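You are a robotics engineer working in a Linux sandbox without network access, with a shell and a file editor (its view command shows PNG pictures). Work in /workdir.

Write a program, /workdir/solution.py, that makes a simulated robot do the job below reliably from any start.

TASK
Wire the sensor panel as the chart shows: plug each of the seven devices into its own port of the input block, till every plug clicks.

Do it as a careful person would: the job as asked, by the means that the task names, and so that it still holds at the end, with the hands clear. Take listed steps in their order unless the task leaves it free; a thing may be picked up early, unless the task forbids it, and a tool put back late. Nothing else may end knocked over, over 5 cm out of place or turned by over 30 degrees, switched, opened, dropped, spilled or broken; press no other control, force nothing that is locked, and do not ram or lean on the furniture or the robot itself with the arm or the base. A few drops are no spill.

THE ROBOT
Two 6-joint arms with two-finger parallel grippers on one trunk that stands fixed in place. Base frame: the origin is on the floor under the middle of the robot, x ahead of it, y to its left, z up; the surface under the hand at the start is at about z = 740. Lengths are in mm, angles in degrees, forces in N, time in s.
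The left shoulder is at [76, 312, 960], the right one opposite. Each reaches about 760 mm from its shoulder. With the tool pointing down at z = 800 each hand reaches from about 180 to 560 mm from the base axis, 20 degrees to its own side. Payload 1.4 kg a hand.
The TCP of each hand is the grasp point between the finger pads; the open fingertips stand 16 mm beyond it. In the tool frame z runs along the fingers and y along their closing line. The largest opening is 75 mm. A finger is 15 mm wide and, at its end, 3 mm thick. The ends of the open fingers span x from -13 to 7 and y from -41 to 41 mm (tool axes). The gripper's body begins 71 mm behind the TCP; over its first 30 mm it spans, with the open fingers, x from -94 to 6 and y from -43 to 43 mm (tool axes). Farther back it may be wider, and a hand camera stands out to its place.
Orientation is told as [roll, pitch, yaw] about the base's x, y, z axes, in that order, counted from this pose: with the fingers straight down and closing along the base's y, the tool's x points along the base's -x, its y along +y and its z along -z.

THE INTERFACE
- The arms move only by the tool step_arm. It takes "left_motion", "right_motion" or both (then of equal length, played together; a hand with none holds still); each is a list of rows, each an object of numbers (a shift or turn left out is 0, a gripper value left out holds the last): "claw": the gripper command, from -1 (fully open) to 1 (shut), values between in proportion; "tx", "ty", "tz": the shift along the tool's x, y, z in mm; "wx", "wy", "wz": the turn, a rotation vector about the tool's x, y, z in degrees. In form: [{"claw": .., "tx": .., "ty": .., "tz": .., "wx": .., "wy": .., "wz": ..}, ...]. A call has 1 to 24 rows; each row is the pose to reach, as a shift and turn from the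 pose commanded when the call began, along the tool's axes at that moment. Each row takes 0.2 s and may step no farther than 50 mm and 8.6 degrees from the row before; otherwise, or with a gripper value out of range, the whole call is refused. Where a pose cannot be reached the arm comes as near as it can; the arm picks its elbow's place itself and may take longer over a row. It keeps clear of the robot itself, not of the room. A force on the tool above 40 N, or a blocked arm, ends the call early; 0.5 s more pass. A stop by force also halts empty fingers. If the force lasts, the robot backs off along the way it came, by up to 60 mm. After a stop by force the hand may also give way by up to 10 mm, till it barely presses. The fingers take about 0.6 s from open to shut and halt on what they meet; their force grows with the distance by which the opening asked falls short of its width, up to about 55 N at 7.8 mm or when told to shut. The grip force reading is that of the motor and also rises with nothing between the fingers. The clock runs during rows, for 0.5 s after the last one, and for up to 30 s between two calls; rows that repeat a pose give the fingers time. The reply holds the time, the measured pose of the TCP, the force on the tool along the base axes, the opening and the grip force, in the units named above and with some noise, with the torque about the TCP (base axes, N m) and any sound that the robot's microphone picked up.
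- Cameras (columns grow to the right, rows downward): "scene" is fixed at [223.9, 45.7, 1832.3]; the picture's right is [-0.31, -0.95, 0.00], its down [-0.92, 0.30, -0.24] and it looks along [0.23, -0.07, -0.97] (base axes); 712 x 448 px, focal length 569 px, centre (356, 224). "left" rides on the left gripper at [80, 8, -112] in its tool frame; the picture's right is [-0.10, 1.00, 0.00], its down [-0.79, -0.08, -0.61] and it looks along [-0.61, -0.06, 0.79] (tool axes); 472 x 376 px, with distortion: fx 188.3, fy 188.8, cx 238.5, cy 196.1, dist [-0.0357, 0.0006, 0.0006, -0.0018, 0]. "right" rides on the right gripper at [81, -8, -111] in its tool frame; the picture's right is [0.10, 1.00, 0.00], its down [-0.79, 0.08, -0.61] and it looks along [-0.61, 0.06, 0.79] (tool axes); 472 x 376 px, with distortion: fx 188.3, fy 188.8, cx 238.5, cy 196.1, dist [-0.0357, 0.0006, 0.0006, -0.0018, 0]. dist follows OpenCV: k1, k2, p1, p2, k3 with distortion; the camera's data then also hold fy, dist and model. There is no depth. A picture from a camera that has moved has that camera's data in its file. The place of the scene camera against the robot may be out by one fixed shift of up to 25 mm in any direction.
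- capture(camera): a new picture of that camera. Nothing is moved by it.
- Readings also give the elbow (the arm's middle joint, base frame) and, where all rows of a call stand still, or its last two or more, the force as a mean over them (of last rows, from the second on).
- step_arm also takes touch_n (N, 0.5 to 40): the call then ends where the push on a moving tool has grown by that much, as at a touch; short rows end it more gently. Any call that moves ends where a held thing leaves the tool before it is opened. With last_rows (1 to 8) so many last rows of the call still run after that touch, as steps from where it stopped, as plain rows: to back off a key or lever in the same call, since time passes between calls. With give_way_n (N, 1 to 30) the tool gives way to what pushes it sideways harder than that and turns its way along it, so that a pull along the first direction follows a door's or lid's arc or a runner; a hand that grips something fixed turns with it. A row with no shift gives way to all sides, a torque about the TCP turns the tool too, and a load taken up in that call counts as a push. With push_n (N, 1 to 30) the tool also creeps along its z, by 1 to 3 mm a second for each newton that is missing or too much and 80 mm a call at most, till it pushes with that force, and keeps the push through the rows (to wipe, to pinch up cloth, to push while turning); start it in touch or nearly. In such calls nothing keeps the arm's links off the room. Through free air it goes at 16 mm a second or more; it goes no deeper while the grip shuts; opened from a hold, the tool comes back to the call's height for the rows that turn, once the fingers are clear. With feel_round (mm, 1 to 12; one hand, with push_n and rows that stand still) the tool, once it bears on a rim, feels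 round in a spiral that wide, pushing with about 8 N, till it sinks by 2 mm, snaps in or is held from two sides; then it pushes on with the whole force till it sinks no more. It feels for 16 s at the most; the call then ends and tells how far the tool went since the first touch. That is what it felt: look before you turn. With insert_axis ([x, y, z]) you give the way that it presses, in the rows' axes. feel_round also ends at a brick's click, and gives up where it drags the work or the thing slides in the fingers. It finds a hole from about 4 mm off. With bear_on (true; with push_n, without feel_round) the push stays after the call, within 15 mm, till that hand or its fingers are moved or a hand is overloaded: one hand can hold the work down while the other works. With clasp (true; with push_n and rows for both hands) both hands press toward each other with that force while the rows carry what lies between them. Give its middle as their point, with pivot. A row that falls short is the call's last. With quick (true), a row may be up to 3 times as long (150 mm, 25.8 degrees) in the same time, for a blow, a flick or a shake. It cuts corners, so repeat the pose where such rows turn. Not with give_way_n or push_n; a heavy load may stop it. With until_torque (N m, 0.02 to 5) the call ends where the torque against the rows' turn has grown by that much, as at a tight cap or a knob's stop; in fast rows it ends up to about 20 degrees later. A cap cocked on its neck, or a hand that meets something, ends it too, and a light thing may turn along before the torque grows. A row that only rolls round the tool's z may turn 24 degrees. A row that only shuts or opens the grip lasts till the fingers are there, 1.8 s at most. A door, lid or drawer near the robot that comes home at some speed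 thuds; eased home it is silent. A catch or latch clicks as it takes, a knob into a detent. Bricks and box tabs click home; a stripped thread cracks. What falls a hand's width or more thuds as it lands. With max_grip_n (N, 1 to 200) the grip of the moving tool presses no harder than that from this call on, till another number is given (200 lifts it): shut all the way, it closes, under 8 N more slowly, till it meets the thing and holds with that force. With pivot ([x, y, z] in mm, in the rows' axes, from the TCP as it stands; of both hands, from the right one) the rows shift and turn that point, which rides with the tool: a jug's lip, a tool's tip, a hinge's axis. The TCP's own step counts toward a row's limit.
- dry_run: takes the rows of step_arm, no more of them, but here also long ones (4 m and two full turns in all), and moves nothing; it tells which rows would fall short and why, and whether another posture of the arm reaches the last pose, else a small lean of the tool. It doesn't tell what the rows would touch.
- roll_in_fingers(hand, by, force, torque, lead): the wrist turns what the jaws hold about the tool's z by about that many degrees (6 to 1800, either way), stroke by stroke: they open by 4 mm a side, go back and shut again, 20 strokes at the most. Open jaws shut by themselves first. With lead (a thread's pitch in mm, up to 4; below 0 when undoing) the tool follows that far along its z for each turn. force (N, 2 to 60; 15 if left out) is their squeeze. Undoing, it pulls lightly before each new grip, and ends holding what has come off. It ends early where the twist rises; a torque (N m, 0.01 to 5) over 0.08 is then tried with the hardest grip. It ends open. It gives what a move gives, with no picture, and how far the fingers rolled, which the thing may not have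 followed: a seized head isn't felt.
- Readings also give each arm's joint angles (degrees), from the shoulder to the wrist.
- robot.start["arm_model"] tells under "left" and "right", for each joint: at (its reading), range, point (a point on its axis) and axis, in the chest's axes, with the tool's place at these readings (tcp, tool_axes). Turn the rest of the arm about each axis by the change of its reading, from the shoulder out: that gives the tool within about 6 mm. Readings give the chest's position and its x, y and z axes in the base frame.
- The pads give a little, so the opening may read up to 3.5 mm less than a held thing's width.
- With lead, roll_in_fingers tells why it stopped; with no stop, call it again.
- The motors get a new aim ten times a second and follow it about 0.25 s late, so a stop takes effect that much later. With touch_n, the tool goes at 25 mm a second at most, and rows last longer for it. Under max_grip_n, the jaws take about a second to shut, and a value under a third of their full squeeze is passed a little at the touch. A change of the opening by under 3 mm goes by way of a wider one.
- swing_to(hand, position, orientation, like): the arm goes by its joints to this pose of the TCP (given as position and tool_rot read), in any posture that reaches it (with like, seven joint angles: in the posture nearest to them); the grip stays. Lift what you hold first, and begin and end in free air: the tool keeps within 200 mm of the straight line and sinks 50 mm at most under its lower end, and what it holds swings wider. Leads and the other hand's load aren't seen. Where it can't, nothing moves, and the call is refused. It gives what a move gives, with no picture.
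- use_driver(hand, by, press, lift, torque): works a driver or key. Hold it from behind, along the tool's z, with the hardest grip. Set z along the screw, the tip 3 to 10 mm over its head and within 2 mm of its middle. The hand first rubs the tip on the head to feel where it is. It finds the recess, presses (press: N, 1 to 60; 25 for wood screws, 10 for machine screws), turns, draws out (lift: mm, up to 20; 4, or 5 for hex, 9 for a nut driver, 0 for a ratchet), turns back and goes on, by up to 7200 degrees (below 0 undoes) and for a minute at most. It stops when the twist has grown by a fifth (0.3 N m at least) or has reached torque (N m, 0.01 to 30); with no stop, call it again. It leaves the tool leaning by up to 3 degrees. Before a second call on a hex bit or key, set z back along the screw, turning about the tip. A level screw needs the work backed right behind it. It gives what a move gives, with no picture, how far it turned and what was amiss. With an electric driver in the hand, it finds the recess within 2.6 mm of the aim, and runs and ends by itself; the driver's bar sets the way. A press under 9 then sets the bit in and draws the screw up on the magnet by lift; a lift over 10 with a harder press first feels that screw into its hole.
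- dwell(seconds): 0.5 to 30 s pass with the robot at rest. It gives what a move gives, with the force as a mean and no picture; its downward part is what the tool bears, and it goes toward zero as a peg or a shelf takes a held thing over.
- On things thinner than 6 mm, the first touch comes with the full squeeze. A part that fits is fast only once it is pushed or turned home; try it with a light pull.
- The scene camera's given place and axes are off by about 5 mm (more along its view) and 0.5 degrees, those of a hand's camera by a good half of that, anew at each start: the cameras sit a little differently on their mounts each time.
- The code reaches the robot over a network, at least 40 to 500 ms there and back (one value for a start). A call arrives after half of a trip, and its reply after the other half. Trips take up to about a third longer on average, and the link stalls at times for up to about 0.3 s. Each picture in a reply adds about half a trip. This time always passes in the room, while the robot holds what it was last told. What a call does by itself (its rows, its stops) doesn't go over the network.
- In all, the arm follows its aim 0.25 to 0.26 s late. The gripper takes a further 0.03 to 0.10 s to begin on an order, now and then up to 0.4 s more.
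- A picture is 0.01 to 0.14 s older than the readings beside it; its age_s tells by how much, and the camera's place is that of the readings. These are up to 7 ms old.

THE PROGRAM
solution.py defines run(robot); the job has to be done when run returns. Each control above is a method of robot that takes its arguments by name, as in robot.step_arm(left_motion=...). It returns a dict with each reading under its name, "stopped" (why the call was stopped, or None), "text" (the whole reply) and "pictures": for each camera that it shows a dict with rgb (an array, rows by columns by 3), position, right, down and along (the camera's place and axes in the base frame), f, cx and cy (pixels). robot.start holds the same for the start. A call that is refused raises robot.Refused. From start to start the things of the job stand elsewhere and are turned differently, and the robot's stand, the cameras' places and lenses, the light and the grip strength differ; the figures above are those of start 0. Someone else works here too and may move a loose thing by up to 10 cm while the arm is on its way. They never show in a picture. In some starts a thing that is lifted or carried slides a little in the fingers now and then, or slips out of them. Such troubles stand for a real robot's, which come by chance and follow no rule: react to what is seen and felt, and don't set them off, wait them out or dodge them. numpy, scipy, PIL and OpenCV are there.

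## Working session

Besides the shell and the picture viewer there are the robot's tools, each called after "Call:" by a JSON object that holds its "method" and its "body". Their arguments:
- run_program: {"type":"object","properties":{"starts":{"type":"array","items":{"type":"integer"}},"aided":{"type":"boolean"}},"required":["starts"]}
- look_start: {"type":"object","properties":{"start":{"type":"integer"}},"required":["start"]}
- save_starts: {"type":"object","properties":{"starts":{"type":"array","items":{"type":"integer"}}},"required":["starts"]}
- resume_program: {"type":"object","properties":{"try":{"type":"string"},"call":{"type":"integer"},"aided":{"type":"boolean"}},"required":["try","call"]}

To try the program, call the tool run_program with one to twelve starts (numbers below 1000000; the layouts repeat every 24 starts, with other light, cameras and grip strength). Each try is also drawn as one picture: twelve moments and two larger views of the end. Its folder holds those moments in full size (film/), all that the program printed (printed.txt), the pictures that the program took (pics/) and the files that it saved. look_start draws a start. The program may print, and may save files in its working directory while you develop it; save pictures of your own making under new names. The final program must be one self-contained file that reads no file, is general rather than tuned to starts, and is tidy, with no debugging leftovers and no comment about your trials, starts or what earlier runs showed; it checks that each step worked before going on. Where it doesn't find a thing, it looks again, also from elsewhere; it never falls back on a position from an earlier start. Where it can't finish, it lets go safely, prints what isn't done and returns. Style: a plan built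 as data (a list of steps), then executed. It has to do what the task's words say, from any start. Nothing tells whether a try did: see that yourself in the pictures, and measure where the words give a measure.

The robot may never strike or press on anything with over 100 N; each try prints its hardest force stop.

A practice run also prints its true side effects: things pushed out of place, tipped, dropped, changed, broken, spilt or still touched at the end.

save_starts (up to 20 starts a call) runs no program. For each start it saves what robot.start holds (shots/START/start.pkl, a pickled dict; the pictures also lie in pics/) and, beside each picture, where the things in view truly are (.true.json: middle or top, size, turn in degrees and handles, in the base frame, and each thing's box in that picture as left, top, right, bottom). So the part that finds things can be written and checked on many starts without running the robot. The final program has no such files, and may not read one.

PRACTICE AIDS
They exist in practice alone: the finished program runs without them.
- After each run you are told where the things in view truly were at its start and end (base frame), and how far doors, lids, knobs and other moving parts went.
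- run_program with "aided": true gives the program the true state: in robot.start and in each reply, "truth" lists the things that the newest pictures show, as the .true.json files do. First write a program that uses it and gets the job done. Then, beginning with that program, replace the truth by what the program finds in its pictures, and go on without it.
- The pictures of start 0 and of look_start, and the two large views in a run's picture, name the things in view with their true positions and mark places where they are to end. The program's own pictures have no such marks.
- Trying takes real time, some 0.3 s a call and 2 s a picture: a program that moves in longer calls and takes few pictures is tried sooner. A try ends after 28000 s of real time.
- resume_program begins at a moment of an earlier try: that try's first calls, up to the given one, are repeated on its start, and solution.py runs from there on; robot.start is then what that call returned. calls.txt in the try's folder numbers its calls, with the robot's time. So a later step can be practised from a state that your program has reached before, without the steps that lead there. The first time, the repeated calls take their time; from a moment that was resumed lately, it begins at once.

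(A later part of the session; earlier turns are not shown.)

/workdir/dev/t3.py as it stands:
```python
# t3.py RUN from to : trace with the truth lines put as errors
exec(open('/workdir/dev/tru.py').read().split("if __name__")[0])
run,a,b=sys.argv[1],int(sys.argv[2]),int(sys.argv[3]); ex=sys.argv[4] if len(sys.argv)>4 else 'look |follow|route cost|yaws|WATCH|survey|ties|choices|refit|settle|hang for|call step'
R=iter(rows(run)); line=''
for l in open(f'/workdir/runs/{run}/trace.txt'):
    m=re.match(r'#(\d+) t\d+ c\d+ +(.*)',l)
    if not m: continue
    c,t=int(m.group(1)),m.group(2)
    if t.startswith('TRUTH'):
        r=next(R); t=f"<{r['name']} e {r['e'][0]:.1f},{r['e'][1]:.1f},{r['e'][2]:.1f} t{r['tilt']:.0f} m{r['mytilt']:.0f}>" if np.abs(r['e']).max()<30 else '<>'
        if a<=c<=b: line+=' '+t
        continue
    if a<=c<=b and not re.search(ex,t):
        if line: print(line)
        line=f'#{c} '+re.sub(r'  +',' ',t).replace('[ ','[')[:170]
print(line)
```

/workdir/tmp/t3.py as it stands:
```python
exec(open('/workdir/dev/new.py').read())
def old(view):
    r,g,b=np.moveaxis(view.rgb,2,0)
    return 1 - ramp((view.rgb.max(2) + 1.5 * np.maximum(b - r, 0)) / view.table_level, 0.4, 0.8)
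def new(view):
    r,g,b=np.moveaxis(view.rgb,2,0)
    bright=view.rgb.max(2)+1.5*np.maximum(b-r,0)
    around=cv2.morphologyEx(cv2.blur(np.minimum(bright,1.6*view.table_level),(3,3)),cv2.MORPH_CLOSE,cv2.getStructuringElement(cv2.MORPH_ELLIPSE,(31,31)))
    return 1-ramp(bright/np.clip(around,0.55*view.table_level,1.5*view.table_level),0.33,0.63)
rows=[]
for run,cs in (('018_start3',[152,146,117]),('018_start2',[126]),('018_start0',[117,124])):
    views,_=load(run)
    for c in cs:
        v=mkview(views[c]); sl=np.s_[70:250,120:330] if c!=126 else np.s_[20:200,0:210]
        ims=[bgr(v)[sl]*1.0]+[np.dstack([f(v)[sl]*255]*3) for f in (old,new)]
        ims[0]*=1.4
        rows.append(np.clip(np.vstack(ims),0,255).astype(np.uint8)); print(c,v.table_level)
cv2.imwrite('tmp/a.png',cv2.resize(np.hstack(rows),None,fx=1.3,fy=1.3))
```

Call:
{"method": "run_program", "body": {"starts": [1,5,7,8,10,11], "aided": true}}

```text
start 1: the program ran to its end; ended at 431 s after 231 calls; force stops 0; side effects: sp plug network a is still touched; sp lead network is still touched; picture: runs/027_start1/film.png
truly, at the start (base frame, mm): green lead middle [622.0, 382.0, 748.0]; green plug middle [630.0, 297.0, 748.0], turned -158.0 degrees; green plug middle [605.0, 287.0, 748.0], turned 160.0 degrees; yellow lead middle [504.0, 354.0, 743.0]; yellow plug middle [514.0, 257.0, 748.0], turned -1.0 degrees; yellow plug middle [473.0, 264.0, 748.0], turned -6.0 degrees; yellow lead middle [303.0, 200.0, 760.0]; yellow plug middle [343.0, 131.0, 748.0], turned 20.0 degrees; yellow plug middle [303.0, 119.0, 748.0], turned 20.0 degrees; yellow lead middle [358.0, 319.0, 743.0]; yellow plug middle [367.0, 223.0, 748.0], turned -5.0 degrees; yellow plug middle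 [325.0, 228.0, 748.0], turned -5.0 degrees; black lead middle [590.0, -404.0, 743.0]; black plug middle [608.0, -309.0, 748.0], turned 4.0 degrees; black plug middle [566.0, -310.0, 748.0], turned 4.0 degrees; yellow lead middle [488.0, -337.0, 743.0]
truly, at the end (base frame, mm): green lead middle [512.0, 198.0, 790.0]; green plug middle [408.0, 234.0, 750.0], turned -108.0 degrees; green plug middle [547.0, 115.0, 792.0], turned -68.0 degrees; yellow lead middle [484.0, 350.0, 743.0]; yellow plug middle [490.0, 258.0, 748.0], turned -4.0 degrees; yellow plug middle [470.0, 255.0, 748.0], turned 2.0 degrees; yellow lead middle [328.0, 163.0, 760.0]; yellow plug middle [348.0, 81.0, 748.0], turned 2.0 degrees; yellow plug middle [300.0, 90.0, 748.0], turned 1.0 degrees; yellow lead middle [366.0, 272.0, 743.0]; yellow plug middle [371.0, 188.0, 748.0], turned -14.0 degrees; yellow plug middle [348.0, 171.0, 748.0], turned -2.0 degrees; black lead middle [590.0, -404.0, 743.0]; black plug middle [608.0, -309.0, 748.0], turned 4.0 degrees; black plug middle [566.0, -310.0, 748.0], turned 4.0 degrees; yellow lead middle [488.0, -337.0, 743.0]
call limit

start 5: the program ran to its end; ended at 426 s after 231 calls; force stops 0; side effects: sp plug supply a is still touched; sp plug supply b is still touched; picture: runs/027_start5/film.png
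truly, at the start (base frame, mm): green lead middle [621.0, 361.0, 743.0]; green plug middle [631.0, 265.0, 748.0], turned -4.0 degrees; green plug middle [590.0, 269.0, 748.0], turned -4.0 degrees; yellow lead middle [476.0, 293.0, 743.0]; yellow plug middle [514.0, 204.0, 748.0], turned 13.0 degrees; yellow plug middle [473.0, 197.0, 748.0], turned 13.0 degrees; yellow lead middle [407.0, 327.0, 743.0]; yellow plug middle [428.0, 233.0, 748.0], turned 2.0 degrees; yellow plug middle [386.0, 233.0, 748.0], turned 2.0 degrees; yellow lead middle [345.0, 191.0, 743.0]; yellow plug middle [352.0, 95.0, 748.0], turned -6.0 degrees; yellow plug middle [310.0, 101.0, 748.0], turned -6.0 degrees; black lead middle [543.0, -357.0, 744.0]; black plug middle [610.0, -290.0, 748.0], turned -31.0 degrees; black plug middle [576.0, -265.0, 748.0], turned -29.0 degrees; yellow lead middle [490.0, -357.0, 745.0]
truly, at the end (base frame, mm): green lead middle [565.0, 60.0, 805.0]; green plug middle [547.0, 6.0, 792.0], turned 8.0 degrees; green plug middle [547.0, 112.0, 792.0], turned 163.0 degrees; yellow lead middle [474.0, 289.0, 743.0]; yellow plug middle [508.0, 197.0, 748.0], turned 10.0 degrees; yellow plug middle [474.0, 197.0, 748.0], turned 15.0 degrees; yellow lead middle [408.0, 330.0, 743.0]; yellow plug middle [428.0, 233.0, 748.0], turned 2.0 degrees; yellow plug middle [386.0, 240.0, 748.0], turned 3.0 degrees; yellow lead middle [325.0, 106.0, 743.0]; black lead middle [535.0, -171.0, 790.0]; black plug middle [424.0, -258.0, 749.0], turned -57.0 degrees; black plug middle [552.0, -144.0, 802.0], turned 63.0 degrees; yellow lead middle [487.0, -320.0, 743.0]; yellow plug middle [512.0, -227.0, 748.0], turned 0.0 degrees; yellow plug middle [449.0, -226.0, 748.0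], turned 17.0 degrees
call limit

start 7: the program ran to its end; ended at 448 s after 231 calls; force stops 0; side effects: sp plug network a is still touched; picture: runs/027_start7/film.png
truly, at the start (base frame, mm): green lead middle [586.0, 391.0, 743.0]; green plug middle [627.0, 304.0, 748.0], turned 17.0 degrees; green plug middle [587.0, 293.0, 748.0], turned 13.0 degrees; yellow lead middle [518.0, 362.0, 743.0]; yellow plug middle [539.0, 267.0, 748.0], turned 3.0 degrees; yellow plug middle [497.0, 268.0, 748.0], turned 1.0 degrees; yellow lead middle [416.0, 406.0, 743.0]; yellow plug middle [433.0, 311.0, 748.0], turned 0.0 degrees; yellow plug middle [391.0, 313.0, 748.0], turned 0.0 degrees; yellow lead middle [293.0, 322.0, 743.0]; yellow plug middle [323.0, 230.0, 748.0], turned 7.0 degrees; yellow plug middle [281.0, 226.0, 748.0], turned 7.0 degrees; black lead middle [559.0, -253.0, 743.0]; black plug middle [628.0, -185.0, 748.0], turned -31.0 degrees; black plug middle [592.0, -163.0, 748.0], turned -31.0 degrees; yellow lead middle [491.0, -334.0, 743.0]
truly, at the end (base frame, mm): green lead middle [569.0, 116.0, 866.0]; green plug middle [546.0, 56.0, 808.0], turned -45.0 degrees; green plug middle [548.0, 162.0, 792.0], turned 50.0 degrees; yellow lead middle [511.0, 352.0, 743.0]; yellow plug middle [543.0, 260.0, 748.0], turned 11.0 degrees; yellow plug middle [514.0, 260.0, 748.0], turned 17.0 degrees; yellow plug middle [433.0, 311.0, 748.0], turned 0.0 degrees; yellow lead middle [293.0, 322.0, 743.0]; yellow plug middle [323.0, 230.0, 748.0], turned 7.0 degrees; yellow plug middle [281.0, 226.0, 748.0], turned 7.0 degrees; black lead middle [559.0, -253.0, 743.0]; black plug middle [628.0, -185.0, 748.0], turned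 -31.0 degrees; black plug middle [592.0, -163.0, 748.0], turned -31.0 degrees; yellow lead middle [491.0, -334.0, 743.0]; yellow plug middle [513.0, -240.0, 748.0], turned -3.0 degrees; yellow lead middle [321.0, -302.0, 743.0]
call limit

start 8: the program ran to its end; ended at 446 s after 231 calls; force stops 0; side effects: sp plug supply a is still touched; sp lead supply is still touched; picture: runs/027_start8/film.png
truly, at the start (base frame, mm): green lead middle [623.0, 395.0, 743.0]; green plug middle [638.0, 300.0, 748.0], turned -1.0 degrees; green plug middle [596.0, 303.0, 748.0], turned -1.0 degrees; yellow lead middle [545.0, 370.0, 743.0]; yellow plug middle [541.0, 274.0, 748.0], turned -13.0 degrees; yellow plug middle [500.0, 284.0, 748.0], turned -13.0 degrees; yellow lead middle [306.0, 270.0, 743.0]; yellow plug middle [353.0, 185.0, 748.0], turned 18.0 degrees; yellow plug middle [313.0, 173.0, 748.0], turned 18.0 degrees; yellow lead middle [292.0, 384.0, 743.0]; yellow plug middle [348.0, 304.0, 748.0], turned 24.0 degrees; yellow plug middle [309.0, 289.0, 748.0], turned 21.0 degrees; black lead middle [689.0, -315.0, 743.0]; black plug middle [668.0, -221.0, 748.0], turned 27.0 degrees; black plug middle [630.0, -238.0, 748.0], turned 27.0 degrees; yellow lead middle [491.0, -307.0, 743.0]
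truly, at the end (base frame, mm): green lead middle [552.0, 131.0, 811.0]; green plug middle [548.0, 56.0, 792.0], turned 8.0 degrees; green plug middle [548.0, 162.0, 792.0], turned 179.0 degrees; yellow lead middle [538.0, 345.0, 743.0]; yellow lead middle [306.0, 270.0, 743.0]; yellow plug middle [353.0, 185.0, 748.0], turned 18.0 degrees; yellow plug middle [313.0, 173.0, 748.0], turned 18.0 degrees; yellow lead middle [292.0, 384.0, 743.0]; yellow plug middle [348.0, 304.0, 748.0], turned 24.0 degrees; yellow plug middle [309.0, 289.0, 748.0], turned 21.0 degrees; black lead middle [550.0, -58.0, 808.0]; black plug middle [548.0, 14.0, 798.0], turned -76.0 degrees; black plug middle [547.0, -93.0, 792.0], turned 51.0 degrees; yellow lead middle [487.0, -271.0, 743.0]; yellow lead middle [385.0, -273.0, 743.0]; yellow plug middle [403.0, -177.0, 748.0], turned 2.0 degrees
call limit

start 10: the program ran to its end; ended at 574 s after 231 calls; force stops 0; side effects: none; picture: runs/027_start10/film.png
truly, at the start (base frame, mm): green lead middle [682.0, 439.0, 743.0]; green plug middle [663.0, 344.0, 748.0], turned -21.0 degrees; green plug middle [625.0, 361.0, 748.0], turned -21.0 degrees; yellow lead middle [494.0, 401.0, 743.0]; yellow plug middle [512.0, 306.0, 748.0], turned 0.0 degrees; yellow plug middle [470.0, 308.0, 748.0], turned 0.0 degrees; yellow lead middle [410.0, 440.0, 743.0]; yellow plug middle [428.0, 346.0, 748.0], turned 0.0 degrees; yellow plug middle [386.0, 347.0, 748.0], turned 0.0 degrees; yellow lead middle [347.0, 344.0, 743.0]; yellow plug middle [349.0, 248.0, 748.0], turned -9.0 degrees; yellow plug middle [308.0, 256.0, 748.0], turned -9.0 degrees; black lead middle [602.0, -257.0, 743.0]; black plug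 middle [599.0, -160.0, 748.0], turned 16.0 degrees; black plug middle [558.0, -170.0, 748.0], turned 16.0 degrees; yellow lead middle [491.0, -257.0, 743.0]
truly, at the end (base frame, mm): green lead middle [574.0, 144.0, 873.0]; green plug middle [546.0, 106.0, 792.0], turned -122.0 degrees; green plug middle [547.0, 212.0, 792.0], turned 166.0 degrees; yellow lead middle [487.0, 391.0, 743.0]; yellow plug middle [509.0, 297.0, 748.0], turned 5.0 degrees; yellow plug middle [469.0, 297.0, 748.0], turned 2.0 degrees; yellow lead middle [411.0, 437.0, 743.0]; yellow plug middle [427.0, 340.0, 748.0], turned 0.0 degrees; yellow plug middle [386.0, 347.0, 748.0], turned 0.0 degrees; yellow lead middle [347.0, 344.0, 743.0]; yellow plug middle [349.0, 248.0, 748.0], turned -9.0 degrees; yellow plug middle [308.0, 256.0, 748.0], turned -9.0 degrees; black lead middle [602.0, -257.0, 743.0]; black plug middle [599.0, -160.0, 748.0], turned 16.0 degrees; black plug middle [558.0, -170.0, 748.0], turned 16.0 degrees; yellow lead middle [491.0, -257.0, 743.0]
call limit

start 11: the program ran to its end; ended at 376 s after 231 calls; force stops 0; side effects: none; picture: runs/027_start11/film.png
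truly, at the start (base frame, mm): green lead middle [604.0, 364.0, 743.0]; green plug middle [630.0, 271.0, 748.0], turned 5.0 degrees; green plug middle [588.0, 269.0, 748.0], turned 5.0 degrees; yellow lead middle [525.0, 294.0, 743.0]; yellow plug middle [515.0, 198.0, 748.0], turned -17.0 degrees; yellow plug middle [475.0, 212.0, 748.0], turned -17.0 degrees; yellow lead middle [407.0, 327.0, 743.0]; yellow plug middle [428.0, 233.0, 748.0], turned 2.0 degrees; yellow plug middle [386.0, 233.0, 748.0], turned 2.0 degrees; yellow lead middle [296.0, 271.0, 743.0]; yellow plug middle [339.0, 184.0, 748.0], turned 16.0 degrees; yellow plug middle [298.0, 174.0, 748.0], turned 16.0 degrees; black lead middle [576.0, -399.0, 743.0]; black plug middle [616.0, -312.0, 748.0], turned -10.0 degrees; black plug middle [575.0, -303.0, 748.0], turned -10.0 degrees; yellow lead middle [491.0, -357.0, 743.0]
truly, at the end (base frame, mm): green lead middle [552.0, 74.0, 820.0]; green plug middle [547.0, 113.0, 792.0], turned 162.0 degrees; green plug middle [547.0, 6.0, 792.0], turned 121.0 degrees; yellow lead middle [469.0, 289.0, 743.0]; yellow plug middle [495.0, 197.0, 748.0], turned 7.0 degrees; yellow plug middle [436.0, 222.0, 748.0], turned 4.0 degrees; yellow plug middle [417.0, 209.0, 748.0], turned 11.0 degrees; yellow lead middle [296.0, 271.0, 743.0]; yellow plug middle [339.0, 184.0, 748.0], turned 16.0 degrees; yellow plug middle [298.0, 174.0, 748.0], turned 16.0 degrees; black lead middle [576.0, -399.0, 743.0]; black plug middle [616.0, -312.0, 748.0], turned -10.0 degrees; black plug middle [575.0, -303.0, 748.0], turned -10.0 degrees; yellow lead middle [491.0, -357.0, 743.0]; yellow plug middle [512.0, -263.0, 748.0], turned 2.0 degrees; yellow plug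 middle [470.0, -263.0, 748.0], turned 2.0 degrees
call limit
```

```bash
cd /workdir && for s in 1 5 7; do echo == $s; python3 dev/t3.py 027_start$s 20 240; done
```

```text
== 1
#23 fingers [(0.98, ([-1.4, 1. , 3.8])), (0.99, ([-1.4, 0.9, 3.7])), (0.94, ([-1.4, 0.9, 3.7])), (0.95, ([-1.4, 1. , 3.8]))]
#23 === STEP rest ['right']
#24 === STEP plug_in ['NETWORK', 'NET']
#33 chosen [100. 15. 0. 20. 34.]
#39 at grip, tool off [1.3 -0.8 -1.2]
#39 held back 36.3 deep 0.4 side 0.9 lean 110 score 0.33 <>
#42 hold gap 14.1 slide -0.2 score 0.34 tip [33.7 0. -1.6] <>
#42 SETBACK NETWORK the grip is not fit for a socket
#42 place [82. 295. 8.] -75 4.1
#56 chosen [72. 0. 0. 32.]
#64 at grip, tool off [-0. 0.9 -1.7]
#64 held back 33.9 deep 4.0 side 0.3 lean 72 score 0.62 <>
#67 hold gap 14.2 slide 0.7 score 0.39 tip [34.1 0. 17.9] <>
#75 hold gap 14.2 slide -1.5 score 0.25 tip [32.7 0. 17.4] <>
#80 before yaw -35.0 give -3.0 target [0. 0.] drift [0. 0.] tip [-0.1 2.4 6.3] <>
#82 touched tip [-0.3 -0.4 -1.5]
#84 lowered tip [4.6 1. -2.3] axis [-0.03 0.01 -1. ] <>
#84 lean 77 surprise 8
#87 stood up, lean 67 tip [-0. 0.7 -1.2] gap 14.9 <>
#89 stood up, lean 56 tip [0. 0.8 -2.8] gap 14.8 <>
#91 pressed 18.0 0 F [-10.2, 4.9, 20.9] tip [-1.3 -1. -4.9] False <>
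#93 pressed 24.0 0 F [-10.6, 4.0, 22.8] tip [-0.6 -1.6 -5.8] False <>
#95 pressed 24.0 5 F [-6.8, 3.5, 20.0] tip [1.5 -1.3 -5.7] False <>
#97 pressed 24.0 -5 F [-9.0, 4.0, 20.5] tip [4.6 -4.6 -6.4] False <>
#100 SETBACK NETWORK the plug does not go in
#100 place [82. 295. 8.] -75 4.3
#115 chosen [72. 0. 0. 32.]
#121 at grip, tool off [2.2 -0.9 0.4]
#121 held back 32.4 deep 1.9 side 2.1 lean 72 score 0.62 <>
#124 hold gap 14.5 slide 0.1 score 0.37 tip [31.5 0. 19.4] <>
#132 hold gap 14.5 slide -0.8 score 0.22 tip [30.7 0. 19.2] <>
#137 before yaw -35.0 give -3.0 target [0. 0.] drift [0. 0.] tip [-1.4 2. 5.8] <>
#139 touched tip [2.3 -0.7 -1.3]
#141 lowered tip [3.9 0.1 -1.8] axis [-0.03 0.01 -1. ] <>
#141 lean 76 surprise 7
#144 stood up, lean 71 tip [0. 0.73 -0.76] gap 15.1 <>
#146 stood up, lean 50 tip [0. 0.5 -3.5] gap 15.1 <>
#148 pressed 18.0 0 F [-8.9, 3.6, 16.4] tip [-1.8 0. -12.9] True <>
#151 pulled, rise 0.8
#154 === STEP plug_in ['NET', 'NETWORK']
#165 chosen [60. 8. 0. 32.]
#171 at grip, tool off [-2.6 0.3 -2.6]
#171 held back 27.1 deep 5.8 side 8.8 lean 59 score 0.28 <>
#174 hold gap 14.6 slide 0.3 score 0.22 tip [26.6 0. 19.9] <>
#177 hold gap 14.6 slide 0.3 score 0.19 tip [26.5 0. 19.9] <>
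#181 before yaw -25.0 give 0.0 target [0. 0.] drift [0. 0.] tip [0.3 0.8 5.8] <>
#183 touched tip [4.6 0.2 2.6]
#185 lowered tip [3.2 0.2 -1. ] axis [0.02 -0. -1. ] <>
#192 before yaw -25.0 give 0.0 target [-0.5 0. ] drift [2. -0.4] tip [-4.7 1.6 2.3] <>
#194 touched tip [-2. 0.5 0.4]
#196 lowered tip [3.8 1. -0.2] axis [0.03 -0.01 -1. ] <>
#203 before yaw -25.0 give 0.0 target [-1. 0.] drift [4.1 -0.5] tip [-7.2 3. 2.6] <>
#205 touched tip [-5.2 1.4 0.5]
#207 lowered tip [0.7 1. 1.1] axis [0.04 -0. -1. ] <>
#213 before yaw -25.0 give 0.0 target [-2. 0.] drift [4.7 -1.5] tip [-7.9 1.3 4. ] <>
#215 touched tip [-4.2 0.4 1.3]
#217 lowered tip [-2.9 0.2 1.7] axis [0.02 -0. -1. ] <>
#221 before yaw -25.0 give 0.0 target [-0.5 -0.5] drift [4.9 -1.2] tip [-4.9 0.9 7.8] <>
#223 touched tip [-3.1 -0.9 1.8]
#225 lowered tip [-0.9 0.3 1.4] axis [0.03 -0. -1. ] <>
#229 SETBACK NET the plug does not go in
#229 place [-59. 253. 8.] 165 9.1
#231 CALL LIMIT
== 5
#23 fingers [(0.94, ([-1.2, 0.1, -3. ])), (0.9, ([-1.3, 0.1, -2.7])), (0.89, ([-1.2, 0.1, -3. ])), (0.96, ([-1.2, 0.1, -3. ]))]
#23 === STEP rest ['right']
#24 === STEP plug_in ['NETWORK', 'NET']
#33 chosen [72. 8. 10. 32.]
#42 at grip, tool off [-5.4 -1.7 -3.2]
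#42 held back 33.6 deep 2.5 side -6.0 lean 71 score 0.6 <lying e 0.2,-6.2,0.1 t91 m89>
#45 hold gap 14.3 slide 0.7 score 0.4 tip [33.4 0. 19.6] <hold e 0.6,0.7,0.6 t92 m89>
#53 hold gap 14.3 slide -1.3 score 0.29 tip [32.1 0. 19.1] <hold e 4.0,-0.1,0.3 t4 m177>
#55 before yaw -50.0 give -3.0 target [0. 0.] drift [0. 0.] tip [-0.2 0.9 3.8] <before e 3.3,0.0,-0.1 t4 m176>
#57 touched tip [1.4 0.3 0.2]
#59 lowered tip [6.6 4.5 -0.9] axis [-0.03 0.03 -1. ] <lowered e 2.6,0.5,-0.6 t2 m177>
#65 before yaw -50.0 give -3.0 target [0. 0.] drift [3.5 2.5] tip [-3.4 -2.5 5.6] <before e 4.0,0.4,-0.2 t4 m177>
#67 touched tip [-2.2 -2.3 -0. ]
#69 lowered tip [-1.8 0.5 -3.9] axis [-0.03 0.02 -1. ] <lowered e 2.7,-0.8,-0.6 t4 m177>
#69 lean 71 surprise -3
#72 stood up, lean 65 tip [0. 0.1 -3.6] gap 15.1 <stood e 3.2,-0.2,-0.8 t14 m174>
#74 stood up, lean 62 tip [0. 0.1 -3.3] gap 15.1 <stood e 3.2,-0.0,-0.2 t11 m176>
#76 stood up, lean 58 tip [-0. -0.1 -3.2] gap 15.2 <stood e 3.5,-0.0,0.2 t8 m180>
#78 pressed 18.0 0 F [-8.0, 3.2, 20.0] tip [0.5 0.5 -5.7] False <pressed e 4.0,-1.3,-1.8 t8 m180>
#80 pressed 24.0 0 F [-9.2, 2.8, 22.4] tip [0.5 -0.4 -7.4] False <pressed e 3.7,-0.4,-2.5 t9 m177>
#82 pressed 24.0 5 F [-6.7, 3.3, 19.1] tip [1.1 -0.2 -10.6] True <pressed e 4.4,-0.7,-2.5 t6 m173>
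#85 pulled, rise 0.4
#88 === STEP plug_in ['NET', 'NETWORK']
#99 chosen [100. 0. -20. 32. 34.]
#106 at grip, tool off [0.2 0.6 2.7]
#106 held back 34.5 deep -0.1 side -0.4 lean 89 score 0.66 <lying e -1.0,-2.3,0.7 t78 m101>
#109 hold gap 14.3 slide 4.0 score 0.44 tip [38.5 0. 11.8] <hold e -2.4,-0.3,0.6 t80 m101>
#109 SETBACK NET the grip is not fit for a socket
#109 place [-91. 206. 8.] -177 37.2
#124 chosen [100. 0. -20. 32. 34.]
#131 at grip, tool off [0. 0.7 5.4]
#131 held back 33.7 deep -3.0 side -0.9 lean 97 score 0.65 <lying e -0.3,-2.6,0.3 t87 m93>
#134 hold gap 14.0 slide 2.6 score 0.43 tip [36.4 -0. 9.6] <hold e -0.6,-0.1,-0.2 t86 m93>
#134 SETBACK NET the grip is not fit for a socket
#134 place [-91. 206. 8.] -177 28.9
#149 chosen [72. 8. 10. 24.]
#155 at grip, tool off [-0.6 1.8 0.4]
#155 held back 33.3 deep -0.2 side -1.7 lean 72 score 0.68 <lying e -0.0,0.3,-0.4 t90 m89>
#158 hold gap 14.3 slide -1.0 score 0.53 tip [30.6 0. 21.4] <hold e -1.2,0.7,-0.4 t91 m89>
#161 hold gap 14.3 slide -0.5 score 0.28 tip [30.2 0. 21.2] <hold e 0.7,-0.8,0.5 t8 m172>
#166 before yaw -25.0 give -6.0 target [0. 0.] drift [0. 0.] tip [0.5 0.4 5.5] <before e 1.7,0.6,1.6 t6 m174>
#168 touched tip [1.6 0.6 0.2]
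#170 lowered tip [4.3 0.7 -0.2] axis [-0.09 -0. -1. ] <lowered e 0.2,0.3,-0.9 t5 m175>
#177 before yaw -25.0 give -6.0 target [-0.5 0. ] drift [2.6 0.2] tip [-3.4 1.4 4.8] <before e 1.8,0.2,-0.2 t6 m174>
#179 touched tip [-2.5 -0.6 -1.4]
#181 lowered tip [0. 0.9 -3.5] axis [-0.09 -0. -1. ] <lowered e -0.5,-1.1,-0.2 t5 m175>
#181 lean 72 surprise 0
#184 stood up, lean 67 tip [0. 0.5 -4.5] gap 14.8 <stood e 0.3,-0.7,-0.4 t10 m171>
#186 stood up, lean 56 tip [-0. 0.6 -4.4] gap 14.9 <stood e 0.9,-0.9,0.0 t1 m177>
#188 pressed 18.0 0 F [-9.3, 5.6, 17.2] tip [-1.1 0.8 -9.1] True <pressed e 2.1,-0.4,-2.6 t1 m177>
#191 pulled, rise 0.6
#194 === STEP plug_in ['SUPPLY', '24 V']
#204 chosen [72. 0. 0. 32.]
#212 at grip, tool off [-5.4 0.7 -0. ]
#212 held back 36.1 deep 2.3 side 6.0 lean 72 score 0.32 <lying e -0.0,4.9,0.8 t90 m90>
#215 hold gap 14.3 slide 1.4 score 0.62 tip [36.3 -0. 20.4] <hold e 1.3,1.0,-1.2 t90 m90>
#224 hold gap 14.3 slide 0.2 score 0.5 tip [36.5 -0. 20.5] <hold e 0.1,1.0,-1.3 t1 m180>
#227 before yaw 35.0 give 0.0 target [0. 0.] drift [0. 0.] tip [-0.9 -0.8 6.4] <before e 1.7,-1.2,-0.2 t0 m180>
#229 touched tip [0.3 -2.4 -0.6]
#231 lowered tip [3.7 -4.8 -1.9] axis [0.02 -0.01 -1. ] <lowered e -0.1,0.9,-1.5 t1 m180>
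#231 CALL LIMIT
== 7
#23 fingers [(0.91, ([-2.5, 0.5, 1.5])), (0.96, ([-2.6, 0.5, 1.6])), (0.86, ([-2.6, 0.5, 1.3])), (0.99, ([-2.5, 0.5, 1.4]))]
#23 === STEP rest ['right']
#24 === STEP plug_in ['NETWORK', 'NET']
#33 chosen [72. 8. 0. 32.]
#41 at grip, tool off [-1.1 0.1 -1.3]
#41 held back 33.8 deep 0.8 side -3.8 lean 72 score 0.58 <lying e 0.1,-4.9,0.5 t91 m90>
#44 hold gap 14.1 slide -0.6 score 0.38 tip [31.7 0. 20.6] <hold e 0.3,-0.1,0.3 t91 m90>
#52 hold gap 14.0 slide -0.6 score 0.24 tip [31.1 0. 20.4] <hold e 4.4,0.2,-0.0 t5 m176>
#55 before yaw -35.0 give -3.0 target [0. 0.] drift [0. 0.] tip [-0.5 -0.8 6. ] <before e 3.6,-1.0,-0.8 t5 m177>
#57 touched tip [0.9 -0.3 -1.5]
#59 lowered tip [1.5 0.1 -1. ] axis [-0.04 0.01 -1. ] <lowered e 4.9,-0.6,-1.9 t4 m177>
#64 before yaw -35.0 give -3.0 target [-1.5 0. ] drift [1.4 0.6] tip [-3.6 -0.9 4.1] <before e 5.5,-1.4,-2.8 t5 m176>
#66 touched tip [-2.3 -2.7 -1.9]
#68 lowered tip [-0.6 -0.1 -1.7] axis [-0.03 0.01 -1. ] <lowered e 5.0,-0.7,-2.5 t3 m177>
#68 lean 72 surprise -1
#71 stood up, lean 69 tip [-0. -1.2 -0.4] gap 15.3 <stood e 4.1,1.9,-2.1 t12 m170>
#73 stood up, lean 46 tip [-0. -0.6 -3.3] gap 15.3 <stood e 5.2,0.9,-0.5 t1 m169>
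#75 pressed 18.0 0 F [-8.3, 3.5, 18.1] tip [-2.9 -1.3 -8.9] False <pressed e 6.1,1.5,-6.9 t9 m177>
#77 pressed 24.0 0 F [-8.4, 3.8, 23.5] tip [-3.4 -1.5 -11.5] False <pressed e 7.2,2.5,-9.5 t10 m177>
#79 pressed 24.0 5 F [-5.1, 1.9, 21.3] tip [-1.7 -1.3 -12.1] False <pressed e 7.6,2.0,-7.6 t8 m174>
#81 pressed 24.0 -5 F [-11.4, 5.3, 23.1] tip [-5. -1.9 -14.9] False <pressed e 6.1,3.5,-10.6 t15 m176>
#84 SETBACK NETWORK the plug does not go in
#84 place [114. 295. 8.] -75 5.1
#99 chosen [100. 0. 0. 32. 34.]
#106 at grip, tool off [3.2 -1. 1. ]
#106 held back 37.0 deep 1.2 side -2.8 lean 106 score 0.42 <lying e -0.6,-2.8,2.3 t99 m83>
#109 hold gap 14.2 slide 1.4 score 0.24 tip [36.6 0. -0.7] <hold e -0.2,-1.0,0.8 t97 m84>
#109 SETBACK NETWORK the grip is not fit for a socket
#109 place [82. 328. 8.] -75 5.9
#124 chosen [70. 8. 0. 32.]
#132 at grip, tool off [0. 2. 1.7]
#132 held back 36.4 deep -0.7 side 1.0 lean 70 score 0.6 <lying e 0.8,-1.7,-0.7 t90 m95>
#135 hold gap 14.1 slide -0.4 score 0.43 tip [33.6 0. 23.8] <hold e 1.4,-1.4,1.0 t90 m95>
#143 hold gap 14.1 slide -0.6 score 0.25 tip [33.1 0. 23.6] <hold e 3.1,-0.6,0.2 t5 m180>
#148 before yaw -35.0 give 0.0 target [0. 0.] drift [0. 0.] tip [-0.4 0.1 3.8] <before e 4.1,-2.3,-0.8 t6 m180>
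#150 touched tip [-0.3 0.1 -1.4]
#152 lowered tip [1.9 0.6 -1.5] axis [-0.01 0.02 -1. ] <lowered e 1.8,-1.0,-1.1 t5 m180>
#159 before yaw -35.0 give 0.0 target [-1. 0.] drift [1.6 0.3] tip [-1. -0.3 7.5] <before e 2.8,-0.7,-0.1 t5 m180>
#161 touched tip [-2.5 1.5 -1.3]
#163 lowered tip [-0.1 0.8 -3.2] axis [0.02 -0. -1. ] <lowered e 2.5,-0.7,0.2 t5 m180>
#163 lean 70 surprise 0
#166 stood up, lean 66 tip [-0. 0.5 -3.7] gap 15.0 <stood e 2.6,-0.5,-0.9 t15 m173>
#168 stood up, lean 56 tip [0. 0.1 -3.1] gap 15.0 <stood e 3.7,-0.2,0.4 t6 m177>
#170 pressed 18.0 0 F [-10.4, 2.8, 18.1] tip [-2.2 0.7 -8.6] False <pressed e 5.7,0.3,-6.3 t6 m177>
#172 pressed 24.0 0 F [-8.0, 2.3, 20.0] tip [-3.4 -1.2 -12.4] True <pressed e 5.5,2.5,-7.2 t6 m180>
#175 pulled, rise 1.2
#178 === STEP plug_in ['NET', 'NETWORK']
#189 chosen [85. 0. 0. 32. 34.]
#196 at grip, tool off [-0.4 -2.4 -0.8]
#196 held back 36.7 deep 2.7 side 0.4 lean 101 score 0.5 <lying e -0.1,-0.2,-0.1 t102 m76>
#199 hold gap 14.7 slide 0.7 score 0.23 tip [36.2 0. 1.4] <hold e 0.8,-0.3,-1.4 t101 m76>
#199 SETBACK NET the grip is not fit for a socket
#199 place [21. 302. 8.] 135 9.0
#214 chosen [72. 0. 0. 32.]
#221 at grip, tool off [-2.9 -2.6 0.8]
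#221 held back 35.8 deep 1.5 side 4.8 lean 72 score 0.59 <lying e -4.0,7.6,0.9 t94 m90>
#224 hold gap 13.9 slide 1.4 score 0.36 tip [35.9 0. 21. ] <hold e -2.6,-1.2,1.3 t95 m90>
#227 hold gap 13.9 slide -1.0 score 0.26 tip [34.9 0. 20.7] <hold e -2.3,-0.6,1.8 t11 m176>
#230 before yaw -25.0 give -3.0 target [0. 0.] drift [0. 0.] tip [-0.3 0.3 5.5] <before e -2.4,-0.9,-0.1 t9 m177>
#231 CALL LIMIT
```

```bash
cd /workdir && for s in 8 10 11; do echo == $s; python3 dev/t3.py 027_start$s 20 240; done
```

```text
== 8
#23 fingers [(0.89, ([4.4, -2.3, -4.9])), (0.9, ([4.4, -2.3, -5. ])), (0.85, ([4.4, -2.2, -4.9])), (0.85, ([4.3, -2.2, -4.5]))]
#23 === STEP rest ['right']
#24 === STEP plug_in ['NETWORK', 'NET']
#33 chosen [72. 8. 0. 32.]
#40 at grip, tool off [-4.9 1.1 -1.8]
#40 held back 34.8 deep 1.2 side -5.0 lean 72 score 0.62 <lying e 0.0,-5.1,0.7 t91 m90>
#43 hold gap 14.5 slide -0.3 score 0.43 tip [33.1 0. 20.8] <hold e 0.0,-0.1,1.4 t91 m90>
#51 hold gap 14.4 slide -0.0 score 0.29 tip [33.1 0. 20.8] <hold e 0.3,-0.3,-1.3 t4 m177>
#54 before yaw -35.0 give -3.0 target [0. 0.] drift [0. 0.] tip [0.4 0.8 7.4] <before e 0.2,-0.6,-2.2 t4 m177>
#56 touched tip [0.3 0.3 -2.1]
#58 lowered tip [0.5 -0.2 -5.2] axis [-0.05 -0. -1. ] <lowered e 0.0,0.3,-1.8 t4 m177>
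#58 lean 72 surprise 1
#61 stood up, lean 67 tip [0. 0.6 -5.4] gap 15.4 <stood e 1.3,-0.2,-1.5 t13 m171>
#63 stood up, lean 59 tip [0. 0.4 -5.5] gap 15.3 <stood e 2.0,-0.6,-1.1 t6 m180>
#65 pressed 18.0 0 F [-4.1, 1.4, 17.3] tip [-0.6 -0.1 -10. ] True <pressed e 2.2,0.8,-5.9 t4 m180>
#68 pulled, rise 1.0
#71 === STEP plug_in ['NET', 'NETWORK']
#82 chosen [68. 0. 0. 32.]
#88 at grip, tool off [-0.66 0. -0.97]
#88 held back 34.3 deep 3.5 side 0.1 lean 69 score 0.7 <lying e -0.2,1.2,-0.6 t86 m93>
#91 hold gap 14.3 slide -1.3 score 0.38 tip [32. 0. 19.8] <hold e 1.0,-1.2,-0.6 t88 m94>
#94 hold gap 14.3 slide -0.8 score 0.32 tip [31.3 0. 19.5] <hold e 1.6,-0.4,-0.0 t7 m176>
#99 before yaw -25.0 give -3.0 target [0. 0.] drift [0. 0.] tip [-2. 1.9 2.6] <before e 1.8,-1.1,-1.2 t5 m176>
#101 touched tip [-0.6 1.1 -1.9]
#103 lowered tip [-1.3 0.4 -3.4] axis [-0.06 -0. -1. ] <lowered e 1.8,-0.6,-0.1 t5 m176>
#103 lean 68 surprise -2
#106 stood up, lean 72 tip [-0. 0.6 -4.1] gap 15.3 <stood e 0.4,-1.0,-1.4 t15 m167>
#108 stood up, lean 53 tip [-0. 0.8 -3. ] gap 15.3 <stood e 2.7,-0.9,-0.5 t0 m174>
#110 pressed 18.0 0 F [-9.6, 4.8, 17.4] tip [-1.9 -0. -12.7] True <pressed e 4.0,0.2,-6.1 t4 m177>
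#113 pulled, rise 1.8
#116 === STEP plug_in ['SUPPLY', '24 V']
#126 chosen [85. -15. -20. 32. 34.]
#135 at grip, tool off [0.9 -2.2 0.2]
#135 held back 36.6 deep -1.3 side -2.7 lean 85 score 0.62 <lying e 0.2,-4.3,-0.5 t91 m85>
#138 hold gap 14.0 slide 3.1 score 0.59 tip [39.4 0. 15.6] <hold e 3.0,-0.5,-0.6 t92 m85>
#138 SETBACK SUPPLY the grip is not fit for a socket
#138 place [82. -295. 8.] 75 4.1
#152 chosen [72. -8. -10. 32.]
#160 at grip, tool off [-1.7 1.3 2.3]
#160 held back 31.7 deep -2.4 side 0.7 lean 72 score 0.68 <lying e -0.1,-0.7,0.2 t91 m89>
#163 hold gap 14.4 slide 2.3 score 0.55 tip [31.5 0. 24.1] <hold e 1.0,0.4,0.1 t91 m89>
#171 hold gap 14.4 slide 1.4 score 0.4 tip [32.8 0. 24.5] <hold e 1.9,0.6,-2.0 t3 m176>
#176 before yaw 30.0 give -3.0 target [0. 0.] drift [0. 0.] tip [-1.2 -2.4 4.2] <before e 1.2,1.5,-0.5 t4 m176>
#178 touched tip [-1.4 -0.1 -2.2]
#180 lowered tip [-1.8 1.1 -7.5] axis [-0.06 0. -1. ] <lowered e 1.8,-1.1,-3.3 t4 m176>
#180 lean 71 surprise -3
#183 stood up, lean 68 tip [0. -0. -7.2] gap 15.5 <stood e 0.8,0.3,-3.4 t12 m171>
#185 stood up, lean 56 tip [0. -0.6 -7.1] gap 15.5 <stood e 0.9,0.4,-2.7 t1 m177>
#187 pressed 18.0 0 F [-7.3, -4.5, 17.4] tip [-2.3 1.4 -10.6] True <pressed e 2.1,-2.6,-6.5 t1 m177>
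#190 pulled, rise 1.1
#193 === STEP plug_in ['24 V', 'SUPPLY']
#204 chosen [69. 0. 0. 32.]
#210 at grip, tool off [-0.78 0.59 0.21]
#210 held back 33.8 deep 2.3 side -0.3 lean 69 score 0.62 <lying e -1.9,-1.8,1.5 t89 m94>
#213 hold gap 14.4 slide 0.3 score 0.57 tip [32.7 0. 20.9] <hold e -1.3,0.7,2.0 t88 m95>
#216 hold gap 14.0 slide 1.0 score 0.47 tip [33.6 0. 21.2] <hold e -1.2,0.3,0.0 t8 m175>
#221 before yaw 25.0 give -3.0 target [0. 0.] drift [0. 0.] tip [-1.3 -2. 4.4] <before e -0.8,1.4,0.9 t7 m176>
#223 touched tip [1.7 -0.5 -0.4]
#225 lowered tip [1. 0.4 -6.1] axis [-0.04 0. -1. ] <lowered e -0.1,-0.1,-1.7 t5 m177>
#225 lean 70 surprise 2
#228 stood up, lean 69 tip [0. 0.8 -6. ] gap 14.9 <stood e 0.1,-1.0,-1.0 t12 m169>
#230 stood up, lean 56 tip [-0. 0.5 -6.6] gap 14.9 <stood e 2.2,-0.7,-2.2 t1 m177>
#231 CALL LIMIT
== 10
#23 fingers [(0.98, ([4.5, -1.6, -2.6])), (0.85, ([4.2, -1.6, -2.1])), (0.91, ([4.1, -1.5, -2. ])), (0.93, ([4.3, -1.6, -1.7]))]
#23 === STEP rest ['right']
#24 === STEP plug_in ['NETWORK', 'NET']
#30 chosen [120. 0. -20. 32. 34.]
#38 at grip, tool off [-2.4 1.9 -3.8]
#38 held back 33.8 deep 4.0 side -3.1 lean 119 score 0.57 <lying e 0.0,-8.4,-2.5 t91 m90>
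#41 hold gap 14.2 slide -9.9 score 0.01 tip [18.8 0. -4.3] <hold e 2.7,-3.0,10.2 t91 m90>
#41 SETBACK NETWORK the grip is not fit for a socket
#41 place [82. 295. 8.] -75 5.3
#52 chosen [100. 0. 0. 32. 34.]
#59 at grip, tool off [0.6 -1.2 -0.6]
#59 held back 34.1 deep 2.5 side 1.8 lean 100 score 0.59 <lying e -0.0,2.2,0.5 t91 m90>
#62 hold gap 14.1 slide 0.1 score 0.32 tip [33.3 0. 2.6] <hold e 0.8,0.6,1.8 t91 m90>
#62 SETBACK NETWORK the grip is not fit for a socket
#62 place [82. 295. 8.] -75 5.2
#74 chosen [100. 0. 0. 32. 34.]
#80 at grip, tool off [0.3 3.1 1.4]
#80 held back 35.3 deep 0.5 side -2.0 lean 101 score 0.52 <lying e -0.0,-1.7,1.3 t91 m90>
#83 hold gap 14.0 slide 0.1 score 0.29 tip [34.7 0. 3.8] <hold e 0.4,0.1,1.3 t91 m90>
#83 SETBACK NETWORK the grip is not fit for a socket
#83 place [82. 295. 8.] -75 5.1
#94 chosen [100. 0. 0. 32. 34.]
#100 at grip, tool off [1.1 -0.8 -0. ]
#100 held back 34.7 deep 1.9 side 0.9 lean 100 score 0.45 <lying e -0.0,1.1,1.5 t91 m90>
#103 hold gap 14.3 slide 0.6 score 0.27 tip [34.4 0. 3. ] <hold e 0.9,0.5,1.7 t91 m90>
#103 SETBACK NETWORK the grip is not fit for a socket
#103 place [82. 295. 8.] -75 5.1
#114 chosen [100. 0. 0. 32. 34.]
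#120 at grip, tool off [0.31 0.5 0.15]
#120 held back 33.9 deep 1.7 side 0.4 lean 100 score 0.44 <lying e -0.0,0.0,2.2 t91 m90>
#123 hold gap 14.1 slide -0.4 score 0.3 tip [32.7 -0. 3.5] <hold e 0.6,-0.5,2.7 t91 m90>
#123 SETBACK NETWORK the grip is not fit for a socket
#123 place [82. 295. 8.] -75 5.1
#134 chosen [72. 8. 10. 32.]
#142 at grip, tool off [1.6 1. -0.5]
#142 held back 36.3 deep 0.6 side 1.8 lean 72 score 0.65 <lying e 0.2,2.5,1.0 t91 m88>
#145 hold gap 14.1 slide 0.7 score 0.36 tip [35.3 0. 22.1] <hold e 0.3,-1.1,3.3 t93 m88>
#153 hold gap 14.0 slide -0.1 score 0.31 tip [35.3 0. 22.1] <hold e 1.2,0.4,-0.1 t4 m177>
#158 before yaw -50.0 give -3.0 target [0. 0.] drift [0. 0.] tip [-0.3 2.3 7.6] <before e 1.5,-2.1,-2.1 t4 m177>
#160 touched tip [1.4 1.6 -2. ]
#162 lowered tip [0.33 0.91 -0.43] axis [-0.03 0. -1. ] <lowered e 1.5,-0.7,-0.0 t4 m180>
#169 before yaw -50.0 give -3.0 target [-1.5 -0.5] drift [0.47 -0.98] tip [-3. 1.8 6. ] <before e 2.0,-2.6,-1.8 t5 m177>
#171 touched tip [-1.2 1.1 -1.9]
#173 lowered tip [-0.9 0.6 -4. ] axis [-0.04 0.01 -1. ] <lowered e 1.6,-0.9,-1.8 t5 m177>
#173 lean 71 surprise -1
#176 stood up, lean 64 tip [0. 0.2 -3.9] gap 15.0 <stood e 1.6,-0.1,-0.8 t10 m173>
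#178 stood up, lean 59 tip [-0. -0.1 -3.9] gap 15.0 <stood e 1.2,0.2,-0.5 t6 m177>
#180 pressed 18.0 0 F [-3.8, 1.5, 18.0] tip [-0.4 1.2 -10.2] True <pressed e 1.8,-0.8,-4.9 t3 m180>
#183 pulled, rise 0.9
#186 === STEP plug_in ['NET', 'NETWORK']
#194 chosen [58. 0. 0. 32.]
#201 at grip, tool off [0.2 -1.8 -3.1]
#201 held back 34.9 deep 6.0 side 0.4 lean 58 score 0.71 <lying e -0.5,0.8,0.3 t76 m104>
#204 hold gap 14.1 slide 0.9 score 0.45 tip [33.6 0. 24.6] <hold e -1.1,0.2,-0.7 t75 m104>
#207 hold gap 14.1 slide -0.2 score 0.34 tip [33.4 0. 24.5] <hold e 0.2,-0.5,-0.9 t1 m180>
#209 before yaw -25.0 give 0.0 target [0. 0.] drift [0. 0.] tip [-1.5 -0.8 3.6] <before e 0.6,-0.7,-1.0 t0 m180>
#211 touched tip [-0. 0.8 -2.7]
#213 lowered tip [-0.6 0.2 -4.2] axis [0. -0. -1.] <lowered e 0.4,-0.4,-0.8 t0 m180>
#213 lean 58 surprise -1
#214 pressed 18.0 0 F [-2.4, 1.6, 14.7] tip [-0.5 1.4 -10.9] True <pressed e 0.7,-1.5,-4.7 t2 m180>
#217 pulled, rise 0.6
#220 === STEP plug_in ['SUPPLY', '24 V']
#230 chosen [72. -8. 0. 32.]
#231 CALL LIMIT
== 11
#23 fingers [(0.99, ([4.5, -0.6, 0.2])), (0.88, ([4.3, -0.6, 0.4])), (0.9, ([4.3, -0.5, 0.7])), (0.98, ([4.4, -0.6, 1. ]))]
#23 === STEP rest ['right']
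#24 === STEP plug_in ['NETWORK', 'NET']
#33 chosen [72. 8. 0. 32.]
#41 at grip, tool off [3.3 1. -1.5]
#41 held back 35.3 deep 2.2 side 4.9 lean 72 score 0.53 <lying e 0.6,0.9,-1.5 t91 m90>
#44 hold gap 14.5 slide -0.1 score 0.28 tip [34.1 0. 19.8] <hold e 1.7,-1.7,-0.3 t91 m90>
#52 hold gap 14.2 slide -1.0 score 0.26 tip [33.1 0. 19.5] <hold e 6.1,-1.1,-0.4 t4 m177>
#54 before yaw -50.0 give -3.0 target [0. 0.] drift [0. 0.] tip [-0.1 -0.2 6.4] <before e 5.7,-0.8,-1.5 t4 m177>
#56 touched tip [0.15 0.67 -0.94]
#58 lowered tip [3.2 1.5 -1. ] axis [-0.03 0.02 -1. ] <lowered e 5.5,-0.4,-0.8 t3 m177>
#63 before yaw -50.0 give -3.0 target [-0.5 0. ] drift [2.3 1.2] tip [-2.2 -1.7 5.3] <before e 5.0,-2.2,-1.6 t4 m177>
#65 touched tip [-1. -1. -1.3]
#67 lowered tip [-0.84 -0.9 -0.31] axis [-0.04 0. -1. ] <lowered e 6.0,-0.7,-1.1 t4 m177>
#71 before yaw -50.0 give -3.0 target [0.5 0. ] drift [1.7 1. ] tip [-1.6 -0.1 8.1] <before e 6.4,-0.2,-0.8 t4 m177>
#73 touched tip [-0.2 -0.6 -1. ]
#75 lowered tip [1.3 1.1 -0.6] axis [-0.04 0.01 -1. ] <lowered e 6.1,-1.6,-1.4 t3 m177>
#82 before yaw -50.0 give -3.0 target [-3. 0.] drift [2.5 1.1] tip [-5.5 -2.3 6.1] <before e 5.7,-1.9,-0.8 t4 m177>
#84 touched tip [-3.9 -0.8 -1.1]
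#86 lowered tip [-3.4 -0.9 -0.3] axis [-0.04 0.01 -1. ] <lowered e 5.8,-0.8,-1.1 t3 m177>
#93 before yaw -50.0 give -3.0 target [2.5 -1. ] drift [2.2 1.3] tip [-0.3 -2.8 4.7] <before e 5.2,-0.4,-1.3 t4 m177>
#95 touched tip [0.1 -1.4 -0.9]
#97 lowered tip [2.5 -0.3 -0.5] axis [-0.03 0.02 -1. ] <lowered e 5.6,-0.8,-0.3 t3 m177>
#101 SETBACK NETWORK the plug does not go in
#101 place [-14. 328. 8.] -75 5.3
#117 chosen [72. 8. 0. 32.]
#124 at grip, tool off [-0. -1.6 2.2]
#124 held back 33.7 deep -2.1 side 1.5 lean 72 score 0.59 <lying e -1.1,1.8,-0.4 t86 m90>
#127 hold gap 14.3 slide 0.2 score 0.4 tip [31.5 0. 23.6] <hold e -2.9,0.9,-0.3 t86 m91>
#135 hold gap 14.3 slide -1.1 score 0.24 tip [30.4 0. 23.3] <hold e -0.2,-1.0,0.6 t1 m176>
#140 before yaw -55.0 give -3.0 target [0. 0.] drift [0. 0.] tip [-0.3 1.4 5.8] <before e -1.6,-0.1,-1.7 t0 m177>
#142 touched tip [-0.1 0.3 -2.1]
#144 lowered tip [-0.4 -0.3 -6.3] axis [-0.05 0. -1. ] <lowered e -1.3,0.2,-1.9 t0 m177>
#144 lean 71 surprise -1
#147 stood up, lean 66 tip [-0. 1.2 -6.6] gap 15.3 <stood e -0.5,-1.0,-1.5 t7 m172>
#149 stood up, lean 59 tip [0. 0.8 -6.9] gap 15.3 <stood e -0.0,-0.7,-1.5 t3 m177>
#151 pressed 18.0 0 F [-6.7, 2.9, 20.2] tip [0.4 2. -7.9] True <pressed e 1.3,-1.4,-4.9 t1 m180>
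#154 pulled, rise -0.0
#157 === STEP plug_in ['NET', 'NETWORK']
#168 chosen [61. 8. 0. 32.]
#177 at grip, tool off [3. 0.2 6. ]
#177 held back 37.4 deep -2.7 side 1.2 lean 62 score 0.72 <lying e -0.8,0.9,-1.2 t74 m102>
#180 hold gap 14.5 slide 0.4 score 0.53 tip [32. -0. 31.4] <hold e -4.2,-1.2,-0.7 t83 m102>
#183 hold gap 14.5 slide -1.9 score 0.28 tip [30.3 -0. 30.5] <hold e -2.3,-1.0,1.3 t7 m180>
#188 before yaw -25.0 give 0.0 target [0. 0.] drift [0. 0.] tip [-1.6 1.8 2.2] <before e -2.5,-1.4,-0.4 t6 m180>
#190 touched tip [-0.2 1.8 -0.6]
#192 lowered tip [3.8 2. 0.5] axis [0.03 0. -1. ] <lowered e -2.4,-1.7,0.8 t3 m180>
#198 before yaw -25.0 give 0.0 target [-0.5 0. ] drift [3.5 0.2] tip [-3.9 0.1 5.9] <before e -1.9,-2.6,0.3 t4 m180>
#200 touched tip [-3.8 -0.8 -0. ]
#202 lowered tip [-2.3 -1.3 0.9] axis [0.01 -0. -1. ] <lowered e -3.0,-1.4,0.3 t4 m180>
#206 before yaw -25.0 give 0.0 target [0.5 0. ] drift [2.1 -0.9] tip [-2.7 1.6 6.6] <before e -2.7,-0.6,1.0 t5 m180>
#208 touched tip [-0.3 0.09 0.67]
#210 lowered tip [0.5 1.3 0.9] axis [0.02 0. -1. ] <lowered e -2.6,-1.3,1.3 t3 m180>
#215 before yaw -25.0 give 0.0 target [1. -0.5] drift [2.9 -0.5] tip [-2.5 0.8 4.5] <before e -2.3,-0.8,-0.1 t4 m180>
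#217 touched tip [-0.87 -0.07 -0.22]
#219 lowered tip [3.8 1.4 -1.7] axis [0.03 0. -1. ] <lowered e -2.4,-1.1,0.6 t2 m180>
#219 lean 65 surprise 6
#222 stood up, lean 66 tip [-0. 1.1 -1.9] gap 14.9 <stood e -1.1,-1.3,1.4 t5 m173>
#224 stood up, lean 54 tip [-0. 1.1 -2.9] gap 14.9 <stood e -1.3,-1.5,0.3 t6 m176>
#226 pressed 18.0 0 F [-11.3, 6.1, 16.3] tip [1.3 0. -10.8] True <pressed e 0.0,-0.4,-3.7 t1 m177>
#229 pulled, rise 0.9
#231 CALL LIMIT
```

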